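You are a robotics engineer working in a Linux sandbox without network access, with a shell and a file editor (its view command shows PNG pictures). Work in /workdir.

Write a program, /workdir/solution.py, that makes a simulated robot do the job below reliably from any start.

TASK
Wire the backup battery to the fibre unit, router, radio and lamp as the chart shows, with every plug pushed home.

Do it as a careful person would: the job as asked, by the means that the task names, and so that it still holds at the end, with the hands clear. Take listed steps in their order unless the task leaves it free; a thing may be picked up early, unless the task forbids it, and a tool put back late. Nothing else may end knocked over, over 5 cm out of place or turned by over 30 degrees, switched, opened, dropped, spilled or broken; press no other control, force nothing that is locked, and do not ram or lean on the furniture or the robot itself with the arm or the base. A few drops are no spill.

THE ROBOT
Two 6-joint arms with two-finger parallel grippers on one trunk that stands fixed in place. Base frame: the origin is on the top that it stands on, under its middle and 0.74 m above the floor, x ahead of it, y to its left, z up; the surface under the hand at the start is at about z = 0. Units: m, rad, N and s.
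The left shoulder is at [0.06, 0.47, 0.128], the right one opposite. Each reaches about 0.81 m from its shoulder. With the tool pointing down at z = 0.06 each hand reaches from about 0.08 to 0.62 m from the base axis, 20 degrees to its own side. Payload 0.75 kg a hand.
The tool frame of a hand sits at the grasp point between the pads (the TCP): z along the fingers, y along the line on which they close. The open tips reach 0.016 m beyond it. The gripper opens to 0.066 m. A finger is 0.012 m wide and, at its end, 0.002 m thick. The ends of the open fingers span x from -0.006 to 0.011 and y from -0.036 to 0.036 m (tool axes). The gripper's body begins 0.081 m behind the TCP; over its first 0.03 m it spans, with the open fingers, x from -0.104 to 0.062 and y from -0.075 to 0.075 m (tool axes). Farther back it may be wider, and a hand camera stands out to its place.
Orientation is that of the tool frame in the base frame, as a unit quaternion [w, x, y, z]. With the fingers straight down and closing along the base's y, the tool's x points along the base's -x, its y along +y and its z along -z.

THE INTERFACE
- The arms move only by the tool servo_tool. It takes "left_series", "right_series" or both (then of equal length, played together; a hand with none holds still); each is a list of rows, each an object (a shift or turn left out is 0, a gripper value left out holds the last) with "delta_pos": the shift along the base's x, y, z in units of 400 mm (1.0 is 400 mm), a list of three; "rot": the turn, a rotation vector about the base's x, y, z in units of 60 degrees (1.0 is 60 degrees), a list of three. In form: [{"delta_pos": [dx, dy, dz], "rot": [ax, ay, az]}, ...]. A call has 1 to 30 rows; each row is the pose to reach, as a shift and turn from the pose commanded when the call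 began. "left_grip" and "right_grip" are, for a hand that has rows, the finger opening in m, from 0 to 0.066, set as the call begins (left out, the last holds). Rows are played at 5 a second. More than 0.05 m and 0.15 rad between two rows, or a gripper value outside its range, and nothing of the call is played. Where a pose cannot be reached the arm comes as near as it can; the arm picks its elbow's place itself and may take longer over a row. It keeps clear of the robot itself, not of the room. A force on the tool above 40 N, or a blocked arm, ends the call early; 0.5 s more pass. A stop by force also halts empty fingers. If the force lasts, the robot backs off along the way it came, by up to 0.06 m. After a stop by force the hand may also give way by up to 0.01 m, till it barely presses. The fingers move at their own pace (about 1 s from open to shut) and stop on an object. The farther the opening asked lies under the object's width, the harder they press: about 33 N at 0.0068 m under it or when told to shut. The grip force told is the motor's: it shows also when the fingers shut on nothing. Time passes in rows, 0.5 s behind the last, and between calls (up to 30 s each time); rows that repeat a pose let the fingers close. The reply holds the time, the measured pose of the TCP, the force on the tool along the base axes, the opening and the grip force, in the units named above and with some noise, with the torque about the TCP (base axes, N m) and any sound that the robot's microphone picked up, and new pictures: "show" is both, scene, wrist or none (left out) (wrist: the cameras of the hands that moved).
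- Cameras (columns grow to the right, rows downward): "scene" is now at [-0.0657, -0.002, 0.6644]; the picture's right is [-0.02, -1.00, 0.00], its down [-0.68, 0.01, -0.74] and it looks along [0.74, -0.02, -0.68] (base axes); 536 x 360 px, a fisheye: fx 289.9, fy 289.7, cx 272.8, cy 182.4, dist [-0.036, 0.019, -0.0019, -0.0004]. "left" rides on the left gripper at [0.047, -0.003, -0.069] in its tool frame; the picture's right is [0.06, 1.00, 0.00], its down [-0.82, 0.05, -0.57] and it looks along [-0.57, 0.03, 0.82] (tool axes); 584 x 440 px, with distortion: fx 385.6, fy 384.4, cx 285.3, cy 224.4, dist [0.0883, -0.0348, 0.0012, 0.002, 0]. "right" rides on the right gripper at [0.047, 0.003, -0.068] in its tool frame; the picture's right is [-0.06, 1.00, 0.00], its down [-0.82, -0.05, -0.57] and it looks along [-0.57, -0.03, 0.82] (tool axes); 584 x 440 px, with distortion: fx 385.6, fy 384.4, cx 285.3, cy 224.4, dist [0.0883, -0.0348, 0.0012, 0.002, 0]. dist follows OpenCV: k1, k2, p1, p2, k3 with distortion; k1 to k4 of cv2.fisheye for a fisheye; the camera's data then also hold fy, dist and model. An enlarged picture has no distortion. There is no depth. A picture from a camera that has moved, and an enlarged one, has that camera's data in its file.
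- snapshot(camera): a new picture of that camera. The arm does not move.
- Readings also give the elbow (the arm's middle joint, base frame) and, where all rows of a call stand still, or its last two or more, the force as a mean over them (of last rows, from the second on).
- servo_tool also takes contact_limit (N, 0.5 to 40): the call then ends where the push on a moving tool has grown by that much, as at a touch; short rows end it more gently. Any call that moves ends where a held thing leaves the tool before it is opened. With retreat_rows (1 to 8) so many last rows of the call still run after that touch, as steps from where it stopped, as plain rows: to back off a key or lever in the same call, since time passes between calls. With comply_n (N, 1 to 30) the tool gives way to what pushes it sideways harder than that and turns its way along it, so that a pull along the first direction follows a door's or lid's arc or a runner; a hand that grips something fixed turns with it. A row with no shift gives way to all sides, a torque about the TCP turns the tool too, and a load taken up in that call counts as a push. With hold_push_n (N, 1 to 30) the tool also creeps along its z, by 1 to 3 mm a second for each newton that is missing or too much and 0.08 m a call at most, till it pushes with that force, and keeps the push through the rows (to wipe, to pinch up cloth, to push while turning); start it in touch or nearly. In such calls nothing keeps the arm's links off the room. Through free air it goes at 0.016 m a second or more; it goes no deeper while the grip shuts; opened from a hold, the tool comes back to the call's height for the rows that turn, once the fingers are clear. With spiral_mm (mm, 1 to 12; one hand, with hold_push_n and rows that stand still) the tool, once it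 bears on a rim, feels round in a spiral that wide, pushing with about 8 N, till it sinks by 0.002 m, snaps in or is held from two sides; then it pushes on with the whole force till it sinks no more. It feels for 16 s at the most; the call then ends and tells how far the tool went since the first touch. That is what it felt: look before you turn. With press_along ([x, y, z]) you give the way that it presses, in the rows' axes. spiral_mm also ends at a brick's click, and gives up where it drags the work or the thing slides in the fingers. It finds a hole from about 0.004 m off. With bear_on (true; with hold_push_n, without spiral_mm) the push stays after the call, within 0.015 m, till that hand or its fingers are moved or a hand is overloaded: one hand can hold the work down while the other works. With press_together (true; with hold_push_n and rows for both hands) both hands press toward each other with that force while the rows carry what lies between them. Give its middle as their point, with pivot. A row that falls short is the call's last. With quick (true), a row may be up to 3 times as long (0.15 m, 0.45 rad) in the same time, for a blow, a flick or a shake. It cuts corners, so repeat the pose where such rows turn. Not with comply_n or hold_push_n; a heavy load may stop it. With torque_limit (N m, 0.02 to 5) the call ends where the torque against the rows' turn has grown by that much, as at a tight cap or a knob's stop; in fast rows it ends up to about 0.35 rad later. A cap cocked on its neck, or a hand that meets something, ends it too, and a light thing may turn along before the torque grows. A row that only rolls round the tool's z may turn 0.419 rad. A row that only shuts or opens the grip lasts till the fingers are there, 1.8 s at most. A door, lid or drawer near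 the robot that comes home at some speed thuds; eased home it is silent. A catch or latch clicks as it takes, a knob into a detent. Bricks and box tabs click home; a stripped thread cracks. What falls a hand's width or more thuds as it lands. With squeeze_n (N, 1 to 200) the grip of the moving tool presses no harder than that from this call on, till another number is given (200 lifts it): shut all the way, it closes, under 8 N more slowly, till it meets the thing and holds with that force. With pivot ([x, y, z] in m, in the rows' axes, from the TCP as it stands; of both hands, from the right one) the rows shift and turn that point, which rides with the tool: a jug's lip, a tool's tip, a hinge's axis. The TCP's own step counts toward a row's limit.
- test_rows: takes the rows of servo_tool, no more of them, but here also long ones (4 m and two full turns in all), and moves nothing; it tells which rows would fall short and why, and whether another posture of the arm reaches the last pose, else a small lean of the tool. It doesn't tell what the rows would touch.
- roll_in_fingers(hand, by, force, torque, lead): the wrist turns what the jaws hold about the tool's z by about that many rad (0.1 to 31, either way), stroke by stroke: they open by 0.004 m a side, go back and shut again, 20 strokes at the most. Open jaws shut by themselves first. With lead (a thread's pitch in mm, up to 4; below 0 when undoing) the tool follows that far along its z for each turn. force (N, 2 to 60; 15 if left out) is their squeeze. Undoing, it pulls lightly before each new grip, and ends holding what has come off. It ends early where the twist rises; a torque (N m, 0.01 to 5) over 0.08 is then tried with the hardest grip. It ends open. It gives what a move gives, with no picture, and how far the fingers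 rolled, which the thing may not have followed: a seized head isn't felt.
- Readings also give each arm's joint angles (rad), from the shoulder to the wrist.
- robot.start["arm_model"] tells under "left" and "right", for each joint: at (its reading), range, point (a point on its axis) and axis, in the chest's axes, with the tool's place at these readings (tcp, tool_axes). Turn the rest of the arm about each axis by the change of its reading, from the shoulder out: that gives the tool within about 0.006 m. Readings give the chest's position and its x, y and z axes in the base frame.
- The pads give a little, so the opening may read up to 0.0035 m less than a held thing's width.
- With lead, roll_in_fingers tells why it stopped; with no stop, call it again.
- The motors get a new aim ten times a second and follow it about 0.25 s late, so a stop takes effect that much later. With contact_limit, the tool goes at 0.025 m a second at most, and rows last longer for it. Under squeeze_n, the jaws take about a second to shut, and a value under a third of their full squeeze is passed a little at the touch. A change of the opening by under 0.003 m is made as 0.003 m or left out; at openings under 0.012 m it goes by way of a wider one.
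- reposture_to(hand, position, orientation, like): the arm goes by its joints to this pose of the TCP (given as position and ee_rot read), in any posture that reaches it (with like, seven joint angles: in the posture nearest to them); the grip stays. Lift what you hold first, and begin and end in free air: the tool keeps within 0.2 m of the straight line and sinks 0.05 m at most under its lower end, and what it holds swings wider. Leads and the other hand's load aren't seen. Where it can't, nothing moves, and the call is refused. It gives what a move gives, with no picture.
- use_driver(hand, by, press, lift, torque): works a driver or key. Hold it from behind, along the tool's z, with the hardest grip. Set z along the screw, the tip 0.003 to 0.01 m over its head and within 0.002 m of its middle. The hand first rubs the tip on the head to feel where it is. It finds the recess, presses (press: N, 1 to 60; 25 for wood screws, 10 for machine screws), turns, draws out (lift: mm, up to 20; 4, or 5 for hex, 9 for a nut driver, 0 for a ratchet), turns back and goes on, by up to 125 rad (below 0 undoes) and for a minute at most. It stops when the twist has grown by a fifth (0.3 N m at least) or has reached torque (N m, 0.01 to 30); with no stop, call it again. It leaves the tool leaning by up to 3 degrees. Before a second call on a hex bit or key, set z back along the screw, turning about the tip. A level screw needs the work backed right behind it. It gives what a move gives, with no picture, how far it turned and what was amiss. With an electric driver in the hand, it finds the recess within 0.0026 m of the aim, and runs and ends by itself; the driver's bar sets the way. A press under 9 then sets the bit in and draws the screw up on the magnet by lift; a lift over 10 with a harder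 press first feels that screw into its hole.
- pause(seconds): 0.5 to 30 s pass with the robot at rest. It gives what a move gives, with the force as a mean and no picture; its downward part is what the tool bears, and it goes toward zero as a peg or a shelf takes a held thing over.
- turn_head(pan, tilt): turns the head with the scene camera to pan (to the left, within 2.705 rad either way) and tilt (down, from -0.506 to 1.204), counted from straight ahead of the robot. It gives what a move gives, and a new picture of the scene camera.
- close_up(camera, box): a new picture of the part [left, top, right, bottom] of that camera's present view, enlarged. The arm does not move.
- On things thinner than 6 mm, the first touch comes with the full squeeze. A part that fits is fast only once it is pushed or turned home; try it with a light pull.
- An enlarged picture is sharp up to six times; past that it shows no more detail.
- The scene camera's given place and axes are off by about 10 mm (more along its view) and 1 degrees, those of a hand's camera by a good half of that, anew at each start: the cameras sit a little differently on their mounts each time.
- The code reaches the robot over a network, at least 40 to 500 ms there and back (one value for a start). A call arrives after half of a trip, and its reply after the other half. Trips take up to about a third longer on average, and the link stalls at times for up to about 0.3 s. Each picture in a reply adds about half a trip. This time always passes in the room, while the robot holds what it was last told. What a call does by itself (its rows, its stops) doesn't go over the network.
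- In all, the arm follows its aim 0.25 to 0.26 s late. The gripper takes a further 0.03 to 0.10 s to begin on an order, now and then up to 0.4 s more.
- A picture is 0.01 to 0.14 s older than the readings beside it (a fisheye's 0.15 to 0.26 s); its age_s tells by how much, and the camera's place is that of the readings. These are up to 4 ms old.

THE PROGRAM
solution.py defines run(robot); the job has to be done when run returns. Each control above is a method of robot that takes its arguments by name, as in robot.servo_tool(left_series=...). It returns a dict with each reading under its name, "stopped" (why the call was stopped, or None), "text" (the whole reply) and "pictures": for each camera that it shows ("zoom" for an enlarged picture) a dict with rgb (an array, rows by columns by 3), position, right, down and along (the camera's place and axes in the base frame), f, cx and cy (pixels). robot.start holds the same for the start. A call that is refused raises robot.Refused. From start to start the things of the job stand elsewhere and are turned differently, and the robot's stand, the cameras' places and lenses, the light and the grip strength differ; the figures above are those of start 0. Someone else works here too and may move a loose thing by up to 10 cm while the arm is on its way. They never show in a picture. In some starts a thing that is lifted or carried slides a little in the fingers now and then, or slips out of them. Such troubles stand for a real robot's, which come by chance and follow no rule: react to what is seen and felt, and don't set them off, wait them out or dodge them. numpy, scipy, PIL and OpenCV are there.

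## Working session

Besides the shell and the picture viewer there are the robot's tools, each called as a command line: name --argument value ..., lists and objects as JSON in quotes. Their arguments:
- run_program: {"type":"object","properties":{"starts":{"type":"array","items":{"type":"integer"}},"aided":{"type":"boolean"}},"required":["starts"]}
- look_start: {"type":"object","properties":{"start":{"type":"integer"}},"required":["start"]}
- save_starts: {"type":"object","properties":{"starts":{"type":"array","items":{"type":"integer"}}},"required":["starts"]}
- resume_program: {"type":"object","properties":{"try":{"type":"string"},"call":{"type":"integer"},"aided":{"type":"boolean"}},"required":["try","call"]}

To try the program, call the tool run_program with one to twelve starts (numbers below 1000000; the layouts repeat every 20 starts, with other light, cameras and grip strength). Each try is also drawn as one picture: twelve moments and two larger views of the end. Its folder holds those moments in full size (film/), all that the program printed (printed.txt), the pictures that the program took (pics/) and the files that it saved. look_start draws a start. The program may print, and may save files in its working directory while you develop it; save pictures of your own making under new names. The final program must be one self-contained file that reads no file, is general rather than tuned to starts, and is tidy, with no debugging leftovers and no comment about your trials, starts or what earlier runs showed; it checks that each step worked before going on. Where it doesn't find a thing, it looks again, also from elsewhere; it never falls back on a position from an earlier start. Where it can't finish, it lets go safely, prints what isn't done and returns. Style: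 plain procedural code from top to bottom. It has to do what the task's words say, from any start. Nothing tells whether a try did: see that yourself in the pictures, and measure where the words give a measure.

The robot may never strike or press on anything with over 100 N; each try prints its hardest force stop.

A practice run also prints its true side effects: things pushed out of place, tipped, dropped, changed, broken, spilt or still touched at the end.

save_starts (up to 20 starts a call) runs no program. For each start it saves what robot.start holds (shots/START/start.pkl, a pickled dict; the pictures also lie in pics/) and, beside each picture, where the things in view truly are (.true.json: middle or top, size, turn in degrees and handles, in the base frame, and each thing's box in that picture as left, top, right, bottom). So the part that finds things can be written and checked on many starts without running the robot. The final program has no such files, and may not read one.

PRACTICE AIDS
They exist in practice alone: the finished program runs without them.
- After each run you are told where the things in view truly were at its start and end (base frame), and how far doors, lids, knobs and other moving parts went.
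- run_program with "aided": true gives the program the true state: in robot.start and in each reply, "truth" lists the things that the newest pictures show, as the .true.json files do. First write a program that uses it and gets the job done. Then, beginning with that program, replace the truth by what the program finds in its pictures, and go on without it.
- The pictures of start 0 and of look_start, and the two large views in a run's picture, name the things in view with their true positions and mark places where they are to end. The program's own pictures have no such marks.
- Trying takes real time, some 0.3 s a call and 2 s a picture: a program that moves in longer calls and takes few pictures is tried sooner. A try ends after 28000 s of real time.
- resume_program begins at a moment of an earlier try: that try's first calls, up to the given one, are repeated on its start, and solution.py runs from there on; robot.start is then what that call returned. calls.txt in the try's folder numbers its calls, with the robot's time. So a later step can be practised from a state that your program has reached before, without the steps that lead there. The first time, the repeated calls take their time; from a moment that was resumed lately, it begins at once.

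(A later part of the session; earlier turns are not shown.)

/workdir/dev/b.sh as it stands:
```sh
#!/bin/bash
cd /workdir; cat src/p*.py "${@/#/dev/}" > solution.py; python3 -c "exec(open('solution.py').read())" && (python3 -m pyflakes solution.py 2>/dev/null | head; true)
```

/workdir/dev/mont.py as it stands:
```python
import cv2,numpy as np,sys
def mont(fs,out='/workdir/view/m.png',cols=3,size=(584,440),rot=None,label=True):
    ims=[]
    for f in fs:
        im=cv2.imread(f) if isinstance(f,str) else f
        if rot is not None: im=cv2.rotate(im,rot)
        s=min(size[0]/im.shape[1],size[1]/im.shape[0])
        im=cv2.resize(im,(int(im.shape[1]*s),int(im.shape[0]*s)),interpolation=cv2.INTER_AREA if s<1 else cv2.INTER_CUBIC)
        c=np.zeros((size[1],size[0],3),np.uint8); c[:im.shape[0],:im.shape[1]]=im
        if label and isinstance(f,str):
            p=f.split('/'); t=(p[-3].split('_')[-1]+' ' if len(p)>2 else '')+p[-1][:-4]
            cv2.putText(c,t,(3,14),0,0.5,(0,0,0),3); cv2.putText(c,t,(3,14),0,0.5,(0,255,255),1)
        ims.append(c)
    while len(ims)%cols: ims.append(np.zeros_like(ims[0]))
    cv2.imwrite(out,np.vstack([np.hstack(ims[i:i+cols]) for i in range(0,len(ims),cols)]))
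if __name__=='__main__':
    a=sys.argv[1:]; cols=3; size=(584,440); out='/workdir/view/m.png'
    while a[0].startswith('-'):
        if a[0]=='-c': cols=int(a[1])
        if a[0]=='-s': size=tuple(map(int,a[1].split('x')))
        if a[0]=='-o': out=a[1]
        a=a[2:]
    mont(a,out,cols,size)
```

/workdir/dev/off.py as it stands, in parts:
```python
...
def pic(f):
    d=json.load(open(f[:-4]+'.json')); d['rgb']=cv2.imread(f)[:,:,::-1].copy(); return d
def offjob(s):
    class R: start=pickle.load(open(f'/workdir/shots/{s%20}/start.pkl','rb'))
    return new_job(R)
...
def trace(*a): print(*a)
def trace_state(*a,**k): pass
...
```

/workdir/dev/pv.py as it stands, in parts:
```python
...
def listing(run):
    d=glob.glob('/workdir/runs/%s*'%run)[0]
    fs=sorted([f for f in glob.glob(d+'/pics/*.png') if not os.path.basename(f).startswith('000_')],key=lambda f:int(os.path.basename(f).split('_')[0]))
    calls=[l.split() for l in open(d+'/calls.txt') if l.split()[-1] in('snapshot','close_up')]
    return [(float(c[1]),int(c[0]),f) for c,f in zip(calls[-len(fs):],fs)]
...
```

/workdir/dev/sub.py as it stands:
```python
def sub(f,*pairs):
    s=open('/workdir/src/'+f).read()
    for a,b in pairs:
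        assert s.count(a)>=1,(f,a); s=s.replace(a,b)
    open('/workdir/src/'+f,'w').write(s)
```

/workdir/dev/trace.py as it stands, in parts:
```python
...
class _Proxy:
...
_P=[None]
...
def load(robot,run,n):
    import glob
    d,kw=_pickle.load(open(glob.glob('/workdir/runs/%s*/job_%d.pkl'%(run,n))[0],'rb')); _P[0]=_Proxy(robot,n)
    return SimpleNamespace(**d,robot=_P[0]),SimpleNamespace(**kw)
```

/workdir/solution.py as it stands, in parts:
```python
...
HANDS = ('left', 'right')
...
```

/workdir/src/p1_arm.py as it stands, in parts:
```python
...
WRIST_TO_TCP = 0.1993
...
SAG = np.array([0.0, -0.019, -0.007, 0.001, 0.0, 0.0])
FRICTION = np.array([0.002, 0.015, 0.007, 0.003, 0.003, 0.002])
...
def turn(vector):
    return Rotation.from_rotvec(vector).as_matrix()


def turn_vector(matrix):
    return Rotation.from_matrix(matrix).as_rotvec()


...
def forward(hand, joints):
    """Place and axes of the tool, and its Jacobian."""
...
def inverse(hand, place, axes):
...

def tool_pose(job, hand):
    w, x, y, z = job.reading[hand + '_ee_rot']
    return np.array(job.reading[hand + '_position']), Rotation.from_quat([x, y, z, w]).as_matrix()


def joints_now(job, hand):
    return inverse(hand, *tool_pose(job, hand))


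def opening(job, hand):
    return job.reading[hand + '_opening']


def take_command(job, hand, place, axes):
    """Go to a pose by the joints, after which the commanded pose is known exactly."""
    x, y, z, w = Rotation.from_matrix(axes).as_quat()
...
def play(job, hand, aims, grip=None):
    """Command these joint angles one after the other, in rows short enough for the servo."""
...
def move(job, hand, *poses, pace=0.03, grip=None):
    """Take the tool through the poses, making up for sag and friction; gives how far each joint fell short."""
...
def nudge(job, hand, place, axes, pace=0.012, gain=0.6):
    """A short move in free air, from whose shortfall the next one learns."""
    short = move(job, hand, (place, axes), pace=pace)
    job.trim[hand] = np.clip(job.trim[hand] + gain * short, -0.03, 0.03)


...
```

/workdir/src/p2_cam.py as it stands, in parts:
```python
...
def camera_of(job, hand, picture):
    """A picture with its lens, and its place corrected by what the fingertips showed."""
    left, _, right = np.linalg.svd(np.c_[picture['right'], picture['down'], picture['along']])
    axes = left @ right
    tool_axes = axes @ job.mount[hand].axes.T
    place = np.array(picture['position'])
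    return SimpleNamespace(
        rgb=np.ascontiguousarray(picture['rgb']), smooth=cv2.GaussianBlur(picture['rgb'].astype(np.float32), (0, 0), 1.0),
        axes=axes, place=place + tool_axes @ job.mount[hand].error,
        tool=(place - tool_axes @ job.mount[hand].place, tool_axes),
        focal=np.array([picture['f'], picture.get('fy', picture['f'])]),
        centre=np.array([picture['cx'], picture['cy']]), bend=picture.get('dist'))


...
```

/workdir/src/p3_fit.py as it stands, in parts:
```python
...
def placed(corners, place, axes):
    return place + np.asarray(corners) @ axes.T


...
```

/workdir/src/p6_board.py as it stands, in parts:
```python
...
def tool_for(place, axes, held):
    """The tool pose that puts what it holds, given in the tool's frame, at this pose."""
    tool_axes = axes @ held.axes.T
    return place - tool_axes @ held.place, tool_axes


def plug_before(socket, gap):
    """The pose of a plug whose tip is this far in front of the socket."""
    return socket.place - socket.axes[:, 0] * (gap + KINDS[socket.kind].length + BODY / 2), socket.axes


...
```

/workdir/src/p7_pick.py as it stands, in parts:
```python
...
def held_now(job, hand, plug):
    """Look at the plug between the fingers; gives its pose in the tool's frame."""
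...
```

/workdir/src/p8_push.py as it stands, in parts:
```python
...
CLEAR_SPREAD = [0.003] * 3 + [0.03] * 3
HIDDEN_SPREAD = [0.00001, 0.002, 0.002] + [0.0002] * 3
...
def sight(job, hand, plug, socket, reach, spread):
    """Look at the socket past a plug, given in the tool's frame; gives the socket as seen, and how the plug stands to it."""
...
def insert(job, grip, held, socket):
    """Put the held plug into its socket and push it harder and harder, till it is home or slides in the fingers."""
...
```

```bash
cd /workdir; ls runs/025_start0/pics | tail -32 | tr '\n' ' '; python3 - <<'EOF'
import sys; exec(open('/workdir/dev/off.py').read())
d=pickle.load(open('/workdir/runs/023_start0/job.pkl','rb')); job=SimpleNamespace(**d)
S=np.loadtxt('/workdir/runs/025_start0/servo.txt'); 
L=listing('025'); by={c:f for t,c,f in L}
for r in S:
    n=int(r[0])
    if n+1 in by:
        v=camera_of(job,'left',pic(by[n+1])); p,a,_=forward('left',r[9:15])
        print(n,(v.tool[0]-p)@a*1000,turn_vector(a.T@v.tool[1])*1000)
EOF
python3 dev/pv.py 025 -c 3 -s 584x440 310.2 312 314.3 316.5 321 323.2
```

```text
209_zoom.json 209_zoom.png 211_zoom.json 211_zoom.png 213_zoom.json 213_zoom.png 215_zoom.json 215_zoom.png 217_zoom.json 217_zoom.png 220_zoom.json 220_zoom.png 222_zoom.json 222_zoom.png 223_zoom.json 223_zoom.png 225_zoom.json 225_zoom.png 226_zoom.json 226_zoom.png 228_zoom.json 228_zoom.png 229_zoom.json 229_zoom.png 231_zoom.json 231_zoom.png 232_zoom.json 232_zoom.png 234_zoom.json 234_zoom.png 235_zoom.json 235_zoom.png 156 [-0.122  1.038 -0.273] [ 2.407 -5.487 -0.486]
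158 [-0.053  0.59  -0.291] [ 2.43  -6.251  0.868]
160 [-0.13   0.839 -0.183] [ 1.117 -4.54   1.34 ]
162 [ 0.097  0.826 -0.397] [ 2.022 -6.222  1.038]
164 [ 0.019  0.921 -0.353] [ 2.049 -4.431  0.724]
166 [-0.028  0.921 -0.21 ] [ 2.169 -3.981  0.576]
168 [-0.431  0.811 -0.389] [ 2.43  -5.467  0.987]
171 [ 0.104  0.813 -0.374] [ 2.92  -4.877 -0.015]
173 [-0.02   0.502 -0.287] [ 0.883 -4.267 -0.429]
175 [-0.093  0.861 -0.086] [ 1.46  -4.423 -0.271]
177 [-0.193  0.927 -0.145] [ 2.932 -4.295  0.478]
179 [-0.097  0.703 -0.079] [ 1.808 -3.836  0.471]
181 [-0.066  0.754 -0.238] [ 2.528 -4.466  1.205]
183 [ 0.054  0.416 -0.485] [ 1.696 -3.339  1.589]
185 [-0.012  0.938 -0.191] [ 1.511 -4.237  1.811]
188 [-0.266  0.787 -0.273] [ 0.295 -5.653 -1.133]
191 [-0.261  0.815 -0.099] [ 1.965 -6.4   -0.716]
194 [ 0.041  0.887 -0.07 ] [ 1.618 -4.621  0.69 ]
197 [-0.103  0.83  -0.088] [ 2.763 -5.483  0.615]
```

View /workdir/view/m.png

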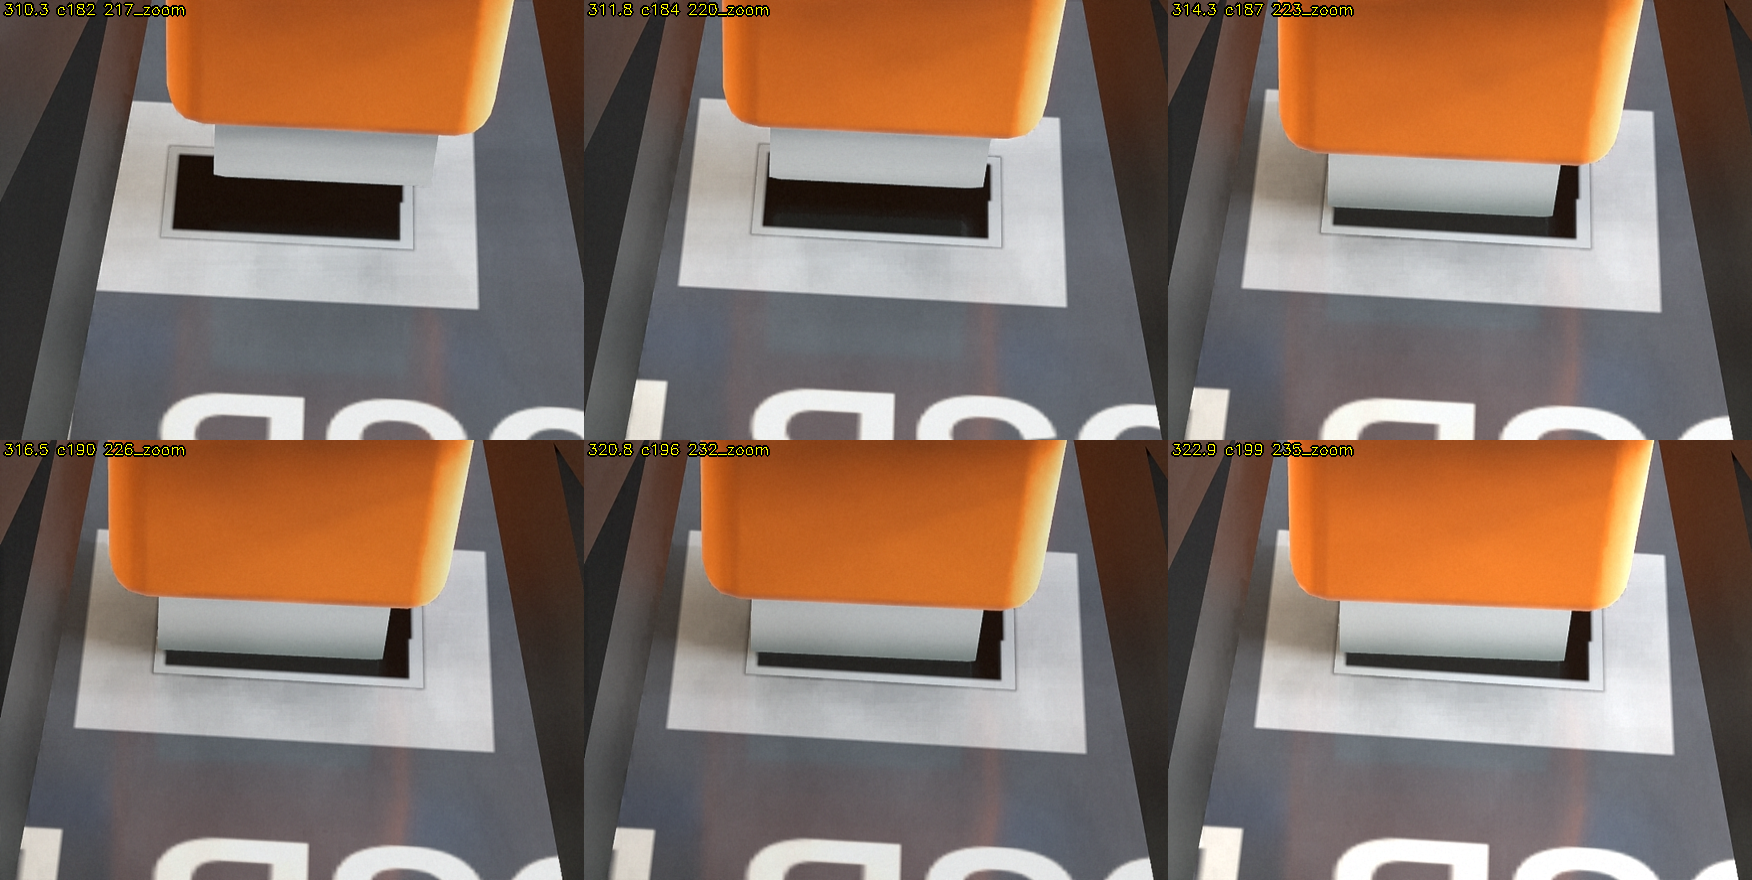

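```bash
cd /workdir; grep -l "spiral\|hold_push" dev/*.py runs/*/solution.py; grep -n "spiral\|hold_push" dev/*.py | cut -c1-250; cat runs/025_start0/pics/220_zoom.json; echo; cat start0/pics/000_left.json; python3 - <<'EOF'
import sys; exec(open('/workdir/dev/off.py').read())
for s in range(10):
    job=offjob(s)
    print(s,[ (job.mount[h].place*1000, np.degrees(turn_vector(job.mount[h].axes))) for h in HANDS])
print(job.reading.keys()); print(job.reading['left_position'],job.reading['left_ee_rot'],job.reading['left_joint angles'])
EOF
```

```text
dev/e6.py
runs/016_start0/solution.py
dev/e6.py:5:    r=x.by(h,[0,0,0],hold=10,hold_push_n=18,press_along=[-1,0,0],spiral_mm=5); print(r['text']); x.zoom(h,[200,170,380,305]); tr(x,'white')
dev/e6.py:6:    r=x.by(h,[0,0,0],hold=20,hold_push_n=18,press_along=[-1,0,0]); print(r['text']); x.zoom(h,[200,170,380,305]); tr(x,'white')
{"position": [0.4042, 0.0495, 0.1117], "right": [0.0502, -0.9983, -0.0294], "down": [-0.6891, -0.0559, 0.7225], "along": [-0.7229, -0.016, -0.6907], "f": 2041.1, "cx": 263.2, "cy": 104.3, "age_s": 0.041}
{"position": [0.2258, 0.091, 0.3759], "right": [-0.0547, 0.9985, 0.0138], "down": [0.8232, 0.0373, 0.5665], "along": [0.565, 0.0423, -0.824], "f": 385.6, "cx": 285.3, "cy": 224.4, "fy": 384.4, "dist": [0.0883, -0.0348, 0.0012, 0.002, 0], "model": "radial", "age_s": 0.03}0 [(array([ 47.022,  -3.365, -67.77 ]), array([-28.007, -26.243,  83.628])), (array([ 47.096,   3.366, -68.363]), array([-26.802, -28.402,  90.211]))]
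1 [(array([ 46.482,  -3.27 , -67.165]), array([-28.044, -26.357,  83.621])), (array([ 47.391,   3.616, -68.972]), array([-26.823, -28.394,  90.286]))]
2 [(array([ 46.539,  -2.357, -67.06 ]), array([-28.164, -26.462,  83.567])), (array([ 47.644,   2.869, -68.66 ]), array([-26.944, -28.49 ,  90.194]))]
3 [(array([ 46.93 ,  -3.171, -67.769]), array([-28.019, -26.415,  83.651])), (array([ 44.581,   3.386, -65.878]), array([-26.766, -28.528,  90.292]))]
4 [(array([ 46.334,  -3.08 , -67.473]), array([-28.052, -26.45 ,  83.683])), (array([ 47.529,   3.221, -68.572]), array([-26.85 , -28.553,  90.328]))]
5 [(array([ 47.489,  -2.535, -67.656]), array([-28.086, -26.426,  83.537])), (array([ 45.789,   2.35 , -66.465]), array([-26.979, -28.503,  90.216]))]
6 [(array([ 47.719,  -2.977, -67.159]), array([-28.023, -26.313,  83.592])), (array([ 46.334,   2.748, -68.868]), array([-26.744, -28.45 ,  90.227]))]
7 [(array([ 47.727,  -3.079, -67.361]), array([-28.091, -26.533,  83.587])), (array([ 46.433,   2.85 , -68.768]), array([-26.744, -28.632,  90.245]))]
8 [(array([ 46.863,  -2.378, -67.167]), array([-28.089, -26.392,  83.608])), (array([ 47.497,   2.418, -68.855]), array([-26.802, -28.468,  90.226]))]
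9 [(array([ 47.698,  -2.92 , -67.347]), array([-28.066, -26.509,  83.704])), (array([ 46.731,   2.618, -68.47 ]), array([-26.886, -28.697,  90.221]))]
dict_keys(['stopped', 'text', 'time_s', 'left_position', 'left_ee_rot', 'left_contact_force', 'left_moment', 'left_opening', 'left_grasp_force', 'left_joint angles', 'left_elbow', 'right_position', 'right_ee_rot', 'right_contact_force', 'right_moment', 'right_opening', 'right_grasp_force', 'right_joint angles', 'right_elbow', 'chest position', 'chest axes', 'head pan, tilt', 'pictures', 'arm_model'])
[0.2999, 0.1875, 0.3085] [-0.003, 0.001, 1.0, 0.005] [0.867, 0.089, 0.0, 1.189, -0.002, 1.876, 0.864]
```

```bash
cd /workdir; cat dev/e6.py; grep -v "joint angles\|elbow\|chest\|head pan" runs/016_start0/printed.txt | cut -c1-260 | head -60
```

```text
def run(robot):
    x=X(robot); x.rec(robot.pause(seconds=0.5))
    h='right'
    x.by(h,[0,0.001,-0.003],hold=2); x.zoom(h,[200,170,380,305]); tr(x,'white')
    r=x.by(h,[0,0,0],hold=10,hold_push_n=18,press_along=[-1,0,0],spiral_mm=5); print(r['text']); x.zoom(h,[200,170,380,305]); tr(x,'white')
    r=x.by(h,[0,0,0],hold=20,hold_push_n=18,press_along=[-1,0,0]); print(r['text']); x.zoom(h,[200,170,380,305]); tr(x,'white')
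    x.save()
to right t 82.3 p [343.6   4.3  48.3] cmd-p [-0.1  0.2 -3.2] rot [-0.2  0.1  0. ] F [5.1, 8.2, -0.3] M [-0.18, 0.18, 0.03] op 0.0159 33.1  
TRUTH [('white flat plug', [0.341, 0.003, 0.039], 90.0, 90), ('white small flat plug', [0.548, 0.226, 0.005], 25.0, 90)]
to right t 93.0 p [336.6   3.8  53.9] cmd-p [ 6.9  0.7 -8.8] rot [-1.4  3.1  5. ] F [-8.4, -12.0, -6.0] M [0.17, -0.12, 0.01] op 0.0159 32.8 stopped in row 11 (right hand): the force on the tool passed its limit at 40 N (the readings are from after the stop); 
time_s: 93.0
left_position: [0.4194, 0.3503, 0.1929]
left_ee_rot: [-0.009, 0.0, 1.0, 0.004]
left_contact_force: [-0.4, 0.1, -0.5]
left_mean force: [0.42, -0.25, -0.06]
left_moment: [0.01, 0.0, 0.0]
left_opening: 0.066
left_grasp_force: 0.2
right_position: [0.3366, 0.0038, 0.0539]
right_ee_rot: [-0.015, 0.997, -0.043, -0.06]
right_contact_force: [-8.4, -12.0, -6.0]
right_mean force: [15.98, 8.2, -0.04]
right_moment: [0.17, -0.12, 0.01]
right_opening: 0.0159
right_grasp_force: 32.8
right joints allow a turn about the tool's z of: [5.061, -0.873]
the right tool went since the first touch: [-0.0046, 0.0048, 0.0071]
stops so far: 1, the hardest at 40 N
stopped in row 11 (right hand): the force on the tool passed its limit at 40 N (the readings are from after the stop); the commanded pose is now the measured one
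TRUTH [('white flat plug', [0.335, 0.003, 0.044], 85.0, 85), ('white small flat plug', [0.548, 0.226, 0.005], 26.0, 90)]
to right t 94.7 p [336.6   3.6  54. ] cmd-p [ 6.9  0.9 -8.9] rot [-2.3  3.1  4.7] F [-8.7, -12.8, -5.7] M [0.24, -0.15, -0.05] op 0.0161 32.9 stopped in row 4 (right hand): the force on the tool passed its limit at 40 N (the readings are from after the stop); 
time_s: 94.7
left_position: [0.4194, 0.3502, 0.1929]
left_ee_rot: [-0.009, 0.0, 1.0, 0.004]
left_contact_force: [0.9, 0.2, -0.2]
left_mean force: [0.4, -0.21, -0.05]
left_moment: [0.0, -0.01, 0.03]
left_opening: 0.066
left_grasp_force: 0.0
right_position: [0.3366, 0.0036, 0.054]
right_ee_rot: [-0.023, 0.997, -0.04, -0.06]
right_contact_force: [-8.7, -12.8, -5.7]
right_mean force: [8.89, 10.44, 1.79]
right_moment: [0.24, -0.15, -0.05]
right_opening: 0.0161
right_grasp_force: 32.9
right joints allow a turn about the tool's z of: [5.061, -0.873]
stops so far: 2, the hardest at 40 N
stopped in row 4 (right hand): the force on the tool passed its limit at 40 N (the readings are from after the stop); the commanded pose is now the measured one
TRUTH [('white flat plug', [0.335, 0.003, 0.044], 85.0, 85), ('white small flat plug', [0.548, 0.226, 0.005], 26.0, 90)]
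```

```bash
cd /workdir; python3 - <<'EOF'
import sys; exec(open('/workdir/dev/off.py').read())
S=np.loadtxt('/workdir/runs/025_start0/servo.txt')
T=[];D=[]
for r in S:
    if r[2]: continue
    hand='left' if r[1]>0 else 'right'
    aim,q,F=r[3:9],r[9:15],r[15:21]
    p,a,J=forward(hand,q)
    Jw=J[:3]+np.cross(J[3:].T,-a[:,2]*WRIST_TO_TCP).T
    tau=-Jw.T@F[:3]; tm=-J[3:].T@F[3:]
    print(int(r[0]),'d',np.round((aim-q)*1000,1),'tau_w',tau[:3].round(2),'tau_m',tm[3:].round(2),'F',F[:3], 'q',q[1:3])
print(J.round(3))
EOF
python3 - <<'EOF'
import pickle
s=pickle.load(open('/workdir/shots/0/start.pkl','rb'))
print(s['text'][:1500])
EOF
```

```text
155 d [ -3.7 -12.7  -5.3   6.7  -2.   -2.3] tau_w [-0.64  1.37 -0.9 ] tau_m [ 0.07  0.24 -0.03] F [-12.8  13.   -1.2] q [0.89 0.78]
156 d [  3.8 -35.3  -7.1   3.1   1.4   4.9] tau_w [ 0.17 -3.08  0.5 ] tau_m [ 0.08 -0.23  0.02] F [ 14.2 -16.1  -1.2] q [0.854 0.851]
158 d [  1.1 -35.8  -5.1  -1.3   0.9  -1.4] tau_w [ 0.37 -2.59  0.71] tau_m [-0.04 -0.22 -0.01] F [ 11.5 -13.4  -0.8] q [0.763 0.986]
160 d [ -0.1 -38.9   0.8   9.   -3.3  -7.6] tau_w [-0.   -3.12  0.6 ] tau_m [ 0.1  -0.25 -0.01] F [ 11.7 -14.8  -1.5] q [0.757 0.999]
162 d [  3.4 -34.2  -6.    2.6   0.9  -1. ] tau_w [ 0.38 -2.86  0.62] tau_m [ 0.09 -0.24  0.03] F [ 11.2 -13.1  -1.4] q [0.736 1.037]
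164 d [  3.7 -38.7   0.2  -2.3  -3.8   0.7] tau_w [-0.24 -2.99  0.56] tau_m [-0.08 -0.17 -0.  ] F [ 10.1 -13.8  -1.7] q [0.734 1.045]
166 d [  4.1 -42.    5.8  -1.9  -8.5   2.2] tau_w [-0.26 -2.88  0.82] tau_m [-0.09 -0.23 -0.05] F [ 10.8 -14.9  -1.2] q [0.725 1.059]
168 d [  4.7 -40.6   5.5   0.4  -8.    4. ] tau_w [-0.33 -2.76  0.79] tau_m [ 0.   -0.25 -0.03] F [ 10.  -14.2  -1.2] q [0.714 1.077]
170 d [ -2.7  -7.5 -15.1  -2.    4.7   1.1] tau_w [ 0.41  1.57 -0.87] tau_m [-0.03  0.24 -0.01] F [-9.6 12.7 -0.7] q [0.805 0.906]
171 d [  2.8 -39.6   1.6   0.8  -5.2   6.1] tau_w [ 0.08 -2.78  0.74] tau_m [-0.06 -0.26  0.  ] F [ 12.5 -15.1  -0.7] q [0.783 0.95 ]
173 d [  5.  -42.5   5.8   0.6  -6.6   5. ] tau_w [-0.03 -3.12  0.54] tau_m [ 0.1  -0.24  0.01] F [ 11.8 -14.7  -1.5] q [0.769 0.978]
175 d [  5.  -35.5  -7.4   0.5   2.1   1.3] tau_w [-0.07 -2.6   0.9 ] tau_m [ 0.07 -0.24  0.03] F [ 11.5 -14.7  -0.6] q [0.748 1.016]
177 d [  3.2 -31.4 -13.    0.9   8.8   1.4] tau_w [-0.18 -2.89  0.69] tau_m [ 0.02 -0.24 -0.02] F [ 10.7 -14.3  -1.3] q [0.736 1.035]
179 d [  3.2 -37.6  -0.8   2.2  -2.4   0.9] tau_w [ 0.53 -3.03  0.7 ] tau_m [ 0.05 -0.24  0.  ] F [ 12.1 -14.1  -1.4] q [0.737 1.035]
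181 d [  1.7 -33.7  -7.2   2.8   3.9  -0.4] tau_w [ 0.25 -2.95  0.58] tau_m [ 0.1  -0.24 -0.01] F [ 10.5 -13.   -1.7] q [0.72  1.067]
183 d [  3.5 -34.1  -7.3  -3.9   2.6  -1.6] tau_w [-0.11 -2.64  0.85] tau_m [-0.06 -0.24  0.02] F [ 10.3 -13.9  -1. ] q [0.715 1.077]
185 d [  7.5 -40.4   4.1   2.5  -6.4  -0.5] tau_w [ 0.22 -3.6   0.3 ] tau_m [-0.05 -0.24 -0.01] F [ 10.5 -13.3  -2.9] q [0.707 1.092]
188 d [ 24.1 -29.9  -1.3  14.2  12.7  -7.1] tau_w [ 1.65 -4.38  0.52] tau_m [ 0.15 -0.13 -0.08] F [ 15.4 -15.4  -3.3] q [0.702 1.1  ]
191 d [ 42.8 -25.2   0.   21.3  25.4  -7.9] tau_w [ 2.83 -5.4  -0.07] tau_m [ 0.23  0.07 -0.17] F [ 17.  -13.8  -5.3] q [0.699 1.105]
194 d [ 61.6 -23.4   6.   27.7  31.  -10.9] tau_w [ 3.77 -5.29  0.45] tau_m [ 0.13  0.11 -0.12] F [ 20.5 -15.5  -4.3] q [0.7   1.103]
197 d [ 80.2 -19.8   8.8  35.4  39.3 -16.4] tau_w [ 5.54 -5.6   0.27] tau_m [ 0.2   0.4  -0.16] F [ 23.1 -13.4  -4.9] q [0.699 1.105]
[[-0.421 -0.044 -0.159 -0.153 -0.121 -0.   ]
 [-0.281  0.059  0.212 -0.123  0.156  0.   ]
 [-0.    -0.505 -0.267  0.027  0.026  0.   ]
 [ 0.     0.8    0.8   -0.584  0.773  0.187]
 [ 0.     0.6    0.6    0.779  0.62  -0.018]
 [-1.     0.     0.     0.231 -0.136  0.982]]
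time_s: 0.0
left_position: [0.2723, 0.0949, 0.3078]
left_ee_rot: [-0.004, 0.003, 1.0, 0.006]
left_contact_force: [0.7, -0.6, 0.5]
left_moment: [0.0, 0.02, 0.01]
left_opening: 0.066
left_grasp_force: 0.1
left_joint angles: [1.056, 0.347, 0.0, 0.82, 0.003, 1.99, 1.051]
left_elbow: [0.138, 0.332, 0.39]
right_position: [0.2653, -0.1134, 0.3081]
right_ee_rot: [-0.003, -0.002, 1.0, -0.006]
right_contact_force: [0.4, -0.1, 0.3]
right_moment: [0.03, 0.0, 0.0]
right_opening: 0.066
right_grasp_force: 0.0
right_joint angles: [1.049, 0.253, 0.0, 0.963, 0.0, 1.939, 1.044]
right_elbow: [0.1259, -0.355, 0.403]
chest position: [-0.0001, 0.0, 0.1282]
chest axes: [[1.0, 0.0, 0.0], [0.0, 1.0, 0.0], [0.0, 0.0, 1.0]]
head pan, tilt: [-0.021, 0.744]
```

```bash
cd /workdir; python3 - <<'EOF'
import sys; exec(open('/workdir/dev/off.py').read())
R=[offjob(s).reading for s in range(10)]
for f in sorted(glob.glob('/workdir/runs/025_start0/job_*.pkl')): R.append(pickle.load(open(f,'rb'))[0]['reading'])
R.append(pickle.load(open('/workdir/runs/023_start0/job.pkl','rb'))['reading'])
for r in R:
    out=[]
    for h in HANDS:
        job=SimpleNamespace(reading=r); p,a=tool_pose(job,h); q=np.delete(r[h+'_joint angles'],2); p2,a2,_=forward(h,q)
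        out+=[(p2-p)*1000,turn_vector(a2@a.T)*1000]
    print(*[np.round(o,1) for o in out])
EOF
```

```text
[-0.7 -0.2  0.7] [ 0.   2.  -0.2] [-0.2  0.   0.4] [0.4 0.7 1. ]
[-0.4  0.   0.3] [ 0.4  1.3 -1. ] [0.1 0.5 0.4] [ 0.6  1.6 -0. ]
[0.  0.1 0.5] [-0.  -0.6 -0.5] [-0.3  0.5  0.8] [1.8 0.6 2. ]
[0.1 0.4 0.9] [-1.   1.3  1. ] [ 0.1  0.2 -0.1] [-2.3  2.1 -0. ]
[-0.3 -0.1  0.2] [ 0.4  1.4 -1.7] [-0.2 -0.3  0.8] [ 0.6 -0.4 -1. ]
[-0.   0.3  1. ] [-1.4  1.1  1. ] [0.  0.1 0.8] [ 2.3 -1.4  0.4]
[-0.4  0.2  0.4] [ 0.4  1.4 -1.7] [ 0.3 -0.   0.5] [-0.4  1.3 -0.3]
[ 0.3 -0.1  0.1] [ 0.5 -0.8 -0. ] [-0.   0.4  0.8] [ 1.3  0.4 -0.3]
[ 0.2 -0.1  0.5] [-0.3  0.  -1. ] [-0.2 -0.1  0.4] [-0.2  2.2  1. ]
[0.3 0.1 0.3] [ 0.7  0.6 -0.4] [ 0.3  0.2 -0.6] [-2.   1.2  1. ]
[-0.1 -0.   0.6] [ 0.  -2.2 -3.5] [-0.1 -0.2  0.7] [-0.5 -2.6  0.2]
[-0.4 -0.5  0.8] [-1.7 -2.4 -3.2] [-0.1 -0.2  0.7] [-0.5 -2.6  0.2]
[ 0.2 -0.1  0.8] [ 0.8 -1.  -1.4] [-0.   0.5  0.1] [1.9 1.  1.4]
```

```bash
cd /workdir; python3 - <<'EOF'
import sys; sys.path.insert(0,'dev')
from sub import sub
sub('p1_arm.py',('''def tool_pose(job, hand):
    w, x, y, z = job.reading[hand + '_ee_rot']
    return np.array(job.reading[hand + '_position']), Rotation.from_quat([x, y, z, w]).as_matrix()


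def joints_now(job, hand):
    return inverse(hand, *tool_pose(job, hand))
''','''def joints_now(job, hand):
    """The joint readings, which are coarse, refined by the reading of the tool's place."""
    joints = np.delete(job.reading[hand + '_joint angles'], 2)
    place, _, jacobian = forward(hand, joints)
    return joints + np.linalg.pinv(jacobian[:3]) @ (job.reading[hand + '_position'] - place)


def tool_pose(job, hand):
    return forward(hand, joints_now(job, hand))[:2]
'''))
sub('p2_cam.py',('''    left, _, right = np.linalg.svd(np.c_[picture['right'], picture['down'], picture['along']])
    axes = left @ right
    tool_axes = axes @ job.mount[hand].axes.T
    place = np.array(picture['position'])
    return SimpleNamespace(
        rgb=np.ascontiguousarray(picture['rgb']), smooth=cv2.GaussianBlur(picture['rgb'].astype(np.float32), (0, 0), 1.0),
        axes=axes, place=place + tool_axes @ job.mount[hand].error,
        tool=(place - tool_axes @ job.mount[hand].place, tool_axes),
''','''    tool, mount = tool_pose(job, hand), job.mount[hand]
    return SimpleNamespace(
        rgb=np.ascontiguousarray(picture['rgb']), smooth=cv2.GaussianBlur(picture['rgb'].astype(np.float32), (0, 0), 1.0),
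        tool=tool, place=placed(mount.place + mount.error, *tool), axes=tool[1] @ mount.axes,
'''))
s=open('dev/off.py').read()
s+='''
_camera_of=camera_of; _tool_pose=tool_pose
def camera_of(job,hand,picture):
    global tool_pose
    l,_,r=np.linalg.svd(np.c_[picture['right'], picture['down'], picture['along']]); ta=l@r@job.mount[hand].axes.T
    tool_pose=lambda j,h:(np.array(picture['position'])-ta@job.mount[hand].place,ta)
    v=_camera_of(job,hand,picture); tool_pose=_tool_pose
    return v
'''
open('dev/off.py','w').write(s)
EOF
cat > dev/e10.py <<'EOF'
def old_job(robot,n):
    d=_pickle.load(open('/workdir/runs/023_start0/job.pkl','rb'))
    _P[0]=_Proxy(robot,n); job=SimpleNamespace(**d); job.robot=_P[0]
    for s in job.sockets.values(): s.filled=False
    job.reading=job.robot.pause(seconds=0.5); job.holding='loose'
    return job
def step(job,hand,held,seen,gap,spread=None,reach=0.004,gain=0.6,pace=0.001):
    target=tool_for(*plug_before(seen,gap),held); q0=joints_now(job,hand)
    nudge(job,hand,*target,pace=pace,gain=gain)
    q=joints_now(job,hand); want=inverse(hand,*target)
    tip=(placed(held.tip,*tool_pose(job,hand))-seen.place)@seen.axes
    trace('step',gap*1000,'tip',tip*1000,'want dq',(want-q0)*1000,'short',(want-q)*1000,'d',(job.aim[hand]-q)*1000)
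    return sight(job,hand,held,seen,reach,spread or HIDDEN_SPREAD)
def run(robot):
    trace_keys=list(robot.start)
    job=old_job(robot,151); hand='left'; job.busy=hand; socket=job.sockets['USB B']
    trace(trace_keys)
    place,axes=tool_pose(job,hand)
    job.trim[hand]=np.zeros(6)
    take_command(job,hand,place+[0.02,0,0.008],axes)
    held=SimpleNamespace(colour='orange',kind='flat',place=np.array([-2.457,0.15,13.8])/1000,axes=turn(np.radians([-1.32,15.45,-0.97]))@np.diag([-1,1,-1.]))
    held=held_now(job,hand,held)
    for rep,pace in enumerate((0.002,0.0005,0.001)):
        for gap in (0.02,0.028,0.036): move(job,hand,tool_for(*plug_before(socket,gap),held),pace=0.002)
        seen=step(job,hand,held,socket,0.028,CLEAR_SPREAD,0.012,pace=0.002)
        socket=seen=step(job,hand,held,seen,0.022,CLEAR_SPREAD,0.005,pace=0.002)
        for gap in (0.017,0.013,0.010,0.007,0.004,0.001):
            seen=step(job,hand,held,seen,gap,pace=pace)
    trace_state(job,held=held,seen=seen)
    place,axes=tool_for(*plug_before(seen,-0.003),held)
    move(job,hand,(place,axes),pace=0.001)
    held=held_now(job,hand,held); now=sight(job,hand,held,seen,0.003,HIDDEN_SPREAD)
    trace_state(job,held=held,seen=seen,axes=axes)
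EOF
dev/b.sh trace.py e10.py
```

```text
(no output)
```

resume_program --try "024_start0" --call 151

```text
start 0: the program ran to its end; ended at 359 s after 63 calls; force stops 0; side effects: bk orange lead a is still touched; picture: runs/026_start0/film.png
truly, at the start (base frame, m): yellow lead middle [0.447, -0.094, 0.003]; yellow round plug middle [0.478, 0.149, 0.006], turned 7.0 degrees; yellow round plug middle [0.386, -0.333, 0.006], turned 170.0 degrees; blue lead middle [0.4, -0.004, 0.004]; blue round plug middle [0.407, 0.242, 0.006], turned 3.0 degrees; blue round plug middle [0.424, -0.248, 0.006], turned -162.0 degrees; white lead middle [0.516, -0.017, 0.003]; white flat plug middle [0.485, -0.26, 0.005], turned 173.0 degrees; white small flat plug middle [0.548, 0.226, 0.005], turned -7.0 degrees; orange lead middle [0.457, 0.096, 0.003]; orange flat plug middle [0.377, -0.128, 0.005], turned 148.0 degrees
truly, at the end (base frame, m): yellow lead middle [0.479, -0.287, 0.004]; yellow round plug middle [0.464, -0.051, 0.006], turned -14.0 degrees; yellow round plug middle [0.52, -0.525, 0.006], turned -180.0 degrees; blue lead middle [0.454, -0.289, 0.003]; blue round plug middle [0.44, -0.044, 0.007], turned 8.0 degrees; blue round plug middle [0.43, -0.528, 0.006], turned 162.0 degrees; white lead middle [0.45, 0.146, 0.008]; white flat plug middle [0.471, -0.096, 0.007], turned -156.0 degrees; orange lead middle [0.463, 0.217, 0.01]; orange flat plug middle [0.338, 0.056, 0.043], turned 90.0 degrees
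```

```bash
cd /workdir; grep -v " hole" runs/026_start0/trace.txt | sed 's/gap.*at / at /' | cut -c1-240; ls runs/026_start0
```

```text
152 282 [stopped text time_s left_position left_ee_rot left_contact_force left_moment left_opening left_grasp_force left_joint angles left_elbow right_position right_ee_rot right_contact_force right_moment right_opening right_grasp_force ri
154 283 held 0.9619 [-2.497 0.1781 13.88] [-24.67 0.67 19.96] [-1.403 15.34 -1.051] 0.016
158 291 step 28 tip [-27.83 -1.011 -2.579] want dq [9.472 -32.63 53.77 0.4706 -26.27 2.672] short [1.08 -0.7522 -7.944 0.007 5.069 0.6719] d [3.08 -34.75 -7.944 4.007 2.069 -1.328]
159 291  sight 0.9746 miss [-29.24 -0.2258 -3.903]  at [314.1 48.11 36.82] [-0.2654 -5.119 0.5821] F [14.2 -15.6 -1]
160 294 step 22 tip [-21.62 -0.1943 -1.562] want dq [34.92 -96.9 147.5 -58.26 -121.6 35.04] short [-1.359 -1.888 -1.702 2.963 1.772 -1.965] d [1.289 -36.34 -6.468 0.9669 1.814 0.4382]
161 294  sight 0.954 miss [-21.45 -0.1627 -2.43]  at [314.2 48.2 37.92] [-0.4727 -4.539 0.4721] F [12.5 -15.4 -1.4]
162 296 step 17 tip [-16.8 1.191 -0.2116] want dq [1.877 -11.46 16.46 13.21 -3.19 -3.425] short [-1.395 -5.313 8.742 -0.872 -4.483 0.5751] d [0.4382 -40.9 2.955 4.91 -3.378 -2.201]
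163 296  sight 0.9507 miss [-16.81 1.039 -0.5518]  at [314.2 48.05 38.26] [-0.4709 -4.535 0.4735] F [11.4 -13.8 -2.2]
164 298 step 13 tip [-13.42 -1.162 0.9607] want dq [4.635 -15.44 27.29 0.035 -13.58 5.313] short [1.669 0.3454 2.208 0.3627 -6.127 5.313] d [2.665 -38.43 1.666 5.621 -7.712 6.882]
165 298  sight 0.9375 miss [-13.41 -0.9538 0.9911]  at [314.2 48.26 38.23] [-0.4711 -4.537 0.4737] F [12 -14.2 -0.6]
166 299 step 10 tip [-10.09 0.1613 0.3448] want dq [5.835 -7.871 18.19 0.9728 -14.4 8.294] short [-0.2174 1.142 -0.5952 0.5566 0.7939 -3.706] d [1.78 -37.42 0.1872 6.033 -4.467 1.051]
167 299  sight 0.9276 miss [-10.09 0.2174 -0.013]  at [314.2 48.31 38.59] [-0.4743 -4.539 0.4719] F [11.1 -14.8 -1.3]
168 301 step 7 tip [-8.154 0.084 -0.4805] want dq [4.183 -6.869 13.65 1.21 -6.034 -0.341] short [1.191 -2.089 2.942 1.587 0.3515 -2.341] d [3.058 -39.97 3.368 7.397 -4.433 0.1922]
169 301  sight 0.9406 miss [-8.154 -0.096 -0.4661]  at [314.2 48.13 38.58] [-0.4773 -4.537 0.47] F [11.2 -14.1 -1.1]
170 303 step 4 tip [-3.836 -0.3127 -0.1671] want dq [5.843 -8.734 15.94 2.319 -6.59 1.236] short [0.1999 1.453 -3.27 0.1014 1.641 -3.764] d [2.782 -37.68 -1.08 6.864 -2.933 -2.635]
171 303  sight 0.9376 miss [-3.84 -0.258 -0.4405]  at [314.2 48.19 38.85] [-0.4796 -4.531 0.4687] F [11 -13.8 -1.6]
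172 305 step 1 tip [-1.653 0.358 0.4084] want dq [4.633 -6.12 10.44 0.8636 -5.006 -0.3725] short [1.544 -3.266 6.945 -2.221 -5.001 0.6275] d [4.245 -41.53 7.174 4.602 -8.591 -0.5021]
173 305  sight 0.9572 miss [-1.658 0.4729 0.1548]  at [314.1 48.31 39.1] [-0.4784 -4.527 0.469] F [9.7 -12.7 -2.1]
177 314 step 28 tip [-27.58 -0.5085 -0.9349] want dq [9.101 -22.91 45.71 -1.104 -23.47 13.04] short [-0.6926 -3.442 2.622 1.396 -3.809 6.042] d [2.935 -43.66 7.018 0.8863 -10.4 5.289]
178 314  sight 0.9785 miss [-27.33 -0.3358 -0.6687]  at [314.5 48.3 37.6] [-0.4549 -4.709 0.6253] F [12.4 -14.8 -1.6]
179 316 step 22 tip [-21.88 0.318 0.067] want dq [8.02 -22.07 38.94 0.6053 -24.57 15] short [-0.9696 1.903 -2.745 0.8356 3.749 1.002] d [2.243 -40.38 3.223 1.164 -5.127 3.874]
180 316  sight 0.9529 miss [-22.13 -0.064 -0.2749]  at [314.2 47.97 38.01] [-0.4608 -4.485 0.4819] F [11.4 -13.6 -1]
181 320 step 17 tip [-16.53 0.1576 -0.043] want dq [6.09 -8.098 16.78 4.529 -3.823 3.896] short [-2.912 4.545 -7.196 4.893 6.858 -4.104] d [-0.2811 -36.6 -2.874 5.722 0.2321 -0.6302]
182 320  sight 0.9433 miss [-16.53 0.3958 -0.2264]  at [314.2 48.21 38.19] [-0.4601 -4.484 0.4826] F [11.7 -14.3 -1.3]
183 322 step 13 tip [-13.77 -0.2664 0.025] want dq [2.66 -6.788 14.1 5.728 -3.741 -0.042] short [1.443 1.899 -2.755 0.2622 3.562 -0.042] d [2.327 -36.52 -2.751 4.027 1.05 0.9696]
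184 322  sight 0.9492 miss [-13.77 -0.5174 -0.1709]  at [314.2 47.96 38.38] [-0.4641 -4.482 0.4802] F [12.1 -14.8 -2]
185 325 step 10 tip [-10.57 -0.9747 -0.001] want dq [6.132 -5.053 10.13 0.9964 -2.981 3.631] short [1.578 2.899 -4.878 1.247 2.654 -0.3688] d [3.327 -34.38 -6.527 5.169 2.28 0.6175]
186 325  sight 0.947 miss [-10.57 -0.513 -0.054]  at [314.2 48.42 38.43] [-0.4599 -4.481 0.4829] F [11.2 -13 -1.6]
187 328 step 7 tip [-7.262 0.1562 0.1092] want dq [5.507 -6.057 12.16 1.832 -5.82 2.384] short [0.2363 0.6463 -0.4867 -0.003 1.524 -0.6157] d [2.932 -34.89 -5.062 4.668 2.742 0.1493]
188 328  sight 0.9348 miss [-7.257 -0.003 -0.1885]  at [314.2 48.27 38.73] [-0.4647 -4.48 0.4804] F [10.5 -14.2 -1.2]
189 331 step 4 tip [-2.96 -0.94 0.6664] want dq [4.889 -6.447 12.26 0.733 -4.753 3.039] short [0.1994 4.427 -6.737 -2.085 0.4202 3.039] d [3.037 -30.72 -11.6 2.584 2.552 3.435]
190 331  sight 0.9353 miss [-2.965 -0.7792 0.4712]  at [314.1 48.43 38.93] [-0.4666 -4.476 0.4791] F [0.9 -1.1 -4.9]
191 333 step 1 tip [-1.994 0.054 0.9354] want dq [4.515 -3.42 7.728 -1.351 -6.696 6.249] short [1.975 -3.249 8.817 -1.605 -7.284 6.249] d [4.932 -35.74 -0.093 1.812 -4.899 8.468]
192 333  sight 0.9398 miss [-2 -0.094 1.001]  at [314.1 48.28 38.86] [-0.4677 -4.471 0.4784] F [7.4 -10 -2.1]
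196 342 step 28 tip [-27.12 0.1461 -1.176] want dq [6.915 -21.96 40.81 1.421 -18.39 1.395] short [-1.978 3.45 -9.913 1.512 9.229 -1.605] d [2.165 -30.99 -13.53 3.966 7.244 0.3634]
197 342  sight 0.9762 miss [-26.94 0.1005 -1.338]  at [314.4 47.97 38.07] [-0.4665 -4.722 0.3994] F [12.7 -14.4 -0.8]
198 344 step 22 tip [-22.71 0.3713 -0.4032] want dq [7.738 -15.26 24.86 -0.4811 -10.47 4.531] short [1.672 -1.559 1.613 -2.107 1.469 -2.469] d [4.627 -33.93 -7.954 1.255 5.021 2.536]
199 344  sight 0.9529 miss [-22.8 0.5133 -0.1434]  at [314.3 48.05 37.9] [-0.4734 -4.48 0.5303] F [10.9 -14.5 -1.8]
200 347 step 17 tip [-16.54 -0.3166 0.082] want dq [7.321 -13.3 26.41 2.441 -10 3.171] short [-1.016 -1.341 2.327 1.939 -5.056 -5.829] d [2.943 -34.65 -6.272 4.036 -0.6226 -2.305]
201 347  sight 0.9485 miss [-16.54 -0.2222 -0.2847]  at [314.3 48.15 38.26] [-0.4722 -4.475 0.5306] F [2 -2.3 -3.1]
202 349 step 13 tip [-12.77 0.4551 -0.033] want dq [4.736 -12.35 22.41 2.84 -14.75 -1.483] short [-2.058 -3.897 7.045 2.851 -5.93 -3.483] d [1.292 -38.01 -0.1585 6.112 -4.53 -3.456]
203 349  sight 0.9488 miss [-12.77 0.4165 -0.3222]  at [314.2 48.11 38.55] [-0.4729 -4.469 0.5302] F [11.1 -14.3 -1.8]
204 351 step 10 tip [-9.777 1.208 -0.2283] want dq [2.404 -11.61 21.03 3.591 -12.69 -0.036] short [1.369 -2.96 3.47 -7.332 0.041 -0.036] d [3.483 -39.41 0.4935 3.639 -2.117 -2.099]
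205 351  sight 0.945 miss [-9.782 1.34 -0.3086]  at [314.2 48.25 38.63] [-0.4696 -4.466 0.5326] F [11.5 -14.8 -1.9]
206 353 step 7 tip [-6.66 0.5266 0.1569] want dq [5.669 -10.84 18.44 -6.672 -7.495 3.199] short [-0.8904 -3.41 6.184 -0.944 -5.049 3.199] d [2.045 -41.64 5.29 -0.372 -7.183 1.114]
207 353  sight 0.9391 miss [-6.67 0.3246 0.064]  at [314.2 48.04 38.73] [-0.4709 -4.462 0.5318] F [11.3 -15.1 -1.5]
208 355 step 4 tip [-4.747 -0.1634 -0.1759] want dq [3.806 -10.1 18.89 -0.1863 -11.63 6.881] short [1.232 -5.193 8.521 0.001 -6.917 6.881] d [3.634 -45.47 11.34 0.007 -12.08 6.716]
209 355  sight 0.9528 miss [-4.752 0.1999 -0.1216]  at [314.2 48.41 38.67] [-0.4703 -4.456 0.5323] F [10.3 -14 -1.1]
210 357 step 1 tip [-1.915 -0.7655 0.010] want dq [5.297 -13.38 24.47 0.7161 -15.09 9.724] short [1.996 1.344 -1.935 0.9928 1.177 -0.2764] d [5.137 -42.05 5.994 0.9992 -8.136 3.687]
211 357  sight 0.936 miss [-1.914 -0.8097 -0.1601]  at [314.2 48.36 38.84] [-0.4714 -4.452 0.5317] F [11.4 -13.9 -1.4]
213 359 held 0.9532 [-2.435 0.1184 13.79] [-24.59 0.4787 19.96] [-0.6137 15.55 -0.8248] 0.016
214 359  sight 0.93 miss [0.7763 -1.249 -0.050]  at [314.2 48.24 39.17] [-0.4732 -4.447 0.5295] F [12.3 -14.3 -2.1]
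calls.txt
film
film.png
job_211.pkl
job_214.pkl
pics
printed.txt
servo.txt
solution.py
trace.txt
```

```bash
cd /workdir; cat > dev/e11.py <<'EOF'
def run(robot):
    job,k=load(robot,'026',211); hand='left'; job.reading=job.robot.pause(seconds=0.5); held,seen=k.held,k.seen
    for mode in ('repo','one','rows','long','repo'):
        move(job,hand,tool_for(*plug_before(seen,0.05),held),pace=0.01)
        out=[]
        for gap in np.arange(0.044,0.008,-0.003):
            place,axes=tool_for(*plug_before(seen,gap),held); want=inverse(hand,place,axes)
            job.way[hand]=np.array([1,-1,1,1,-1,1.])
            aim=want+SAG+FRICTION*job.way[hand]+job.trim[hand]
            if mode=='repo': take_command(job,hand,*forward(hand,aim)[:2])
            if mode=='one': play(job,hand,[aim])
            if mode=='rows': play(job,hand,list(np.linspace(job.aim[hand],aim,4)[1:])+[aim]*2)
            if mode=='long': play(job,hand,[aim]*8)
            q=joints_now(job,hand); tip=(placed(held.tip,*tool_pose(job,hand))-seen.place)@seen.axes+[gap,0,0]
            trace(mode,gap*1000,'tip',tip*1000,'d',(aim-q)*1000,job.reading[hand+'_contact_force']); out.append(np.r_[tip*1000,(aim-q)*1000])
        trace('== mean',np.mean(out[2:],0),'sd',np.std(out[2:],0),'sd diff',np.std(np.diff(out[2:],axis=0),0))
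    trace(job.reading['text'])
EOF
dev/b.sh trace.py e11.py
```

```text
(no output)
```

resume_program --try "026_start0" --call 211

```text
start 0: the program ran to its end; ended at 447 s after 66 calls; force stops 0; side effects: bk orange lead a is still touched; picture: runs/027_start0/film.png
truly, at the start (base frame, m): yellow lead middle [0.447, -0.094, 0.003]; yellow round plug middle [0.478, 0.149, 0.006], turned 7.0 degrees; yellow round plug middle [0.386, -0.333, 0.006], turned 170.0 degrees; blue lead middle [0.4, -0.004, 0.004]; blue round plug middle [0.407, 0.242, 0.006], turned 3.0 degrees; blue round plug middle [0.424, -0.248, 0.006], turned -162.0 degrees; white lead middle [0.516, -0.017, 0.003]; white flat plug middle [0.485, -0.26, 0.005], turned 173.0 degrees; white small flat plug middle [0.548, 0.226, 0.005], turned -7.0 degrees; orange lead middle [0.457, 0.096, 0.003]; orange flat plug middle [0.377, -0.128, 0.005], turned 148.0 degrees
truly, at the end (base frame, m): yellow lead middle [0.479, -0.287, 0.004]; yellow round plug middle [0.465, -0.051, 0.006], turned -13.0 degrees; yellow round plug middle [0.521, -0.525, 0.006], turned -179.0 degrees; blue lead middle [0.454, -0.289, 0.003]; blue round plug middle [0.44, -0.044, 0.007], turned 8.0 degrees; blue round plug middle [0.43, -0.528, 0.006], turned 162.0 degrees; white lead middle [0.461, 0.145, 0.009]; white flat plug middle [0.467, -0.1, 0.008], turned -169.0 degrees; orange lead middle [0.472, 0.216, 0.011]; orange flat plug middle [0.349, 0.055, 0.044], turned 90.0 degrees
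```

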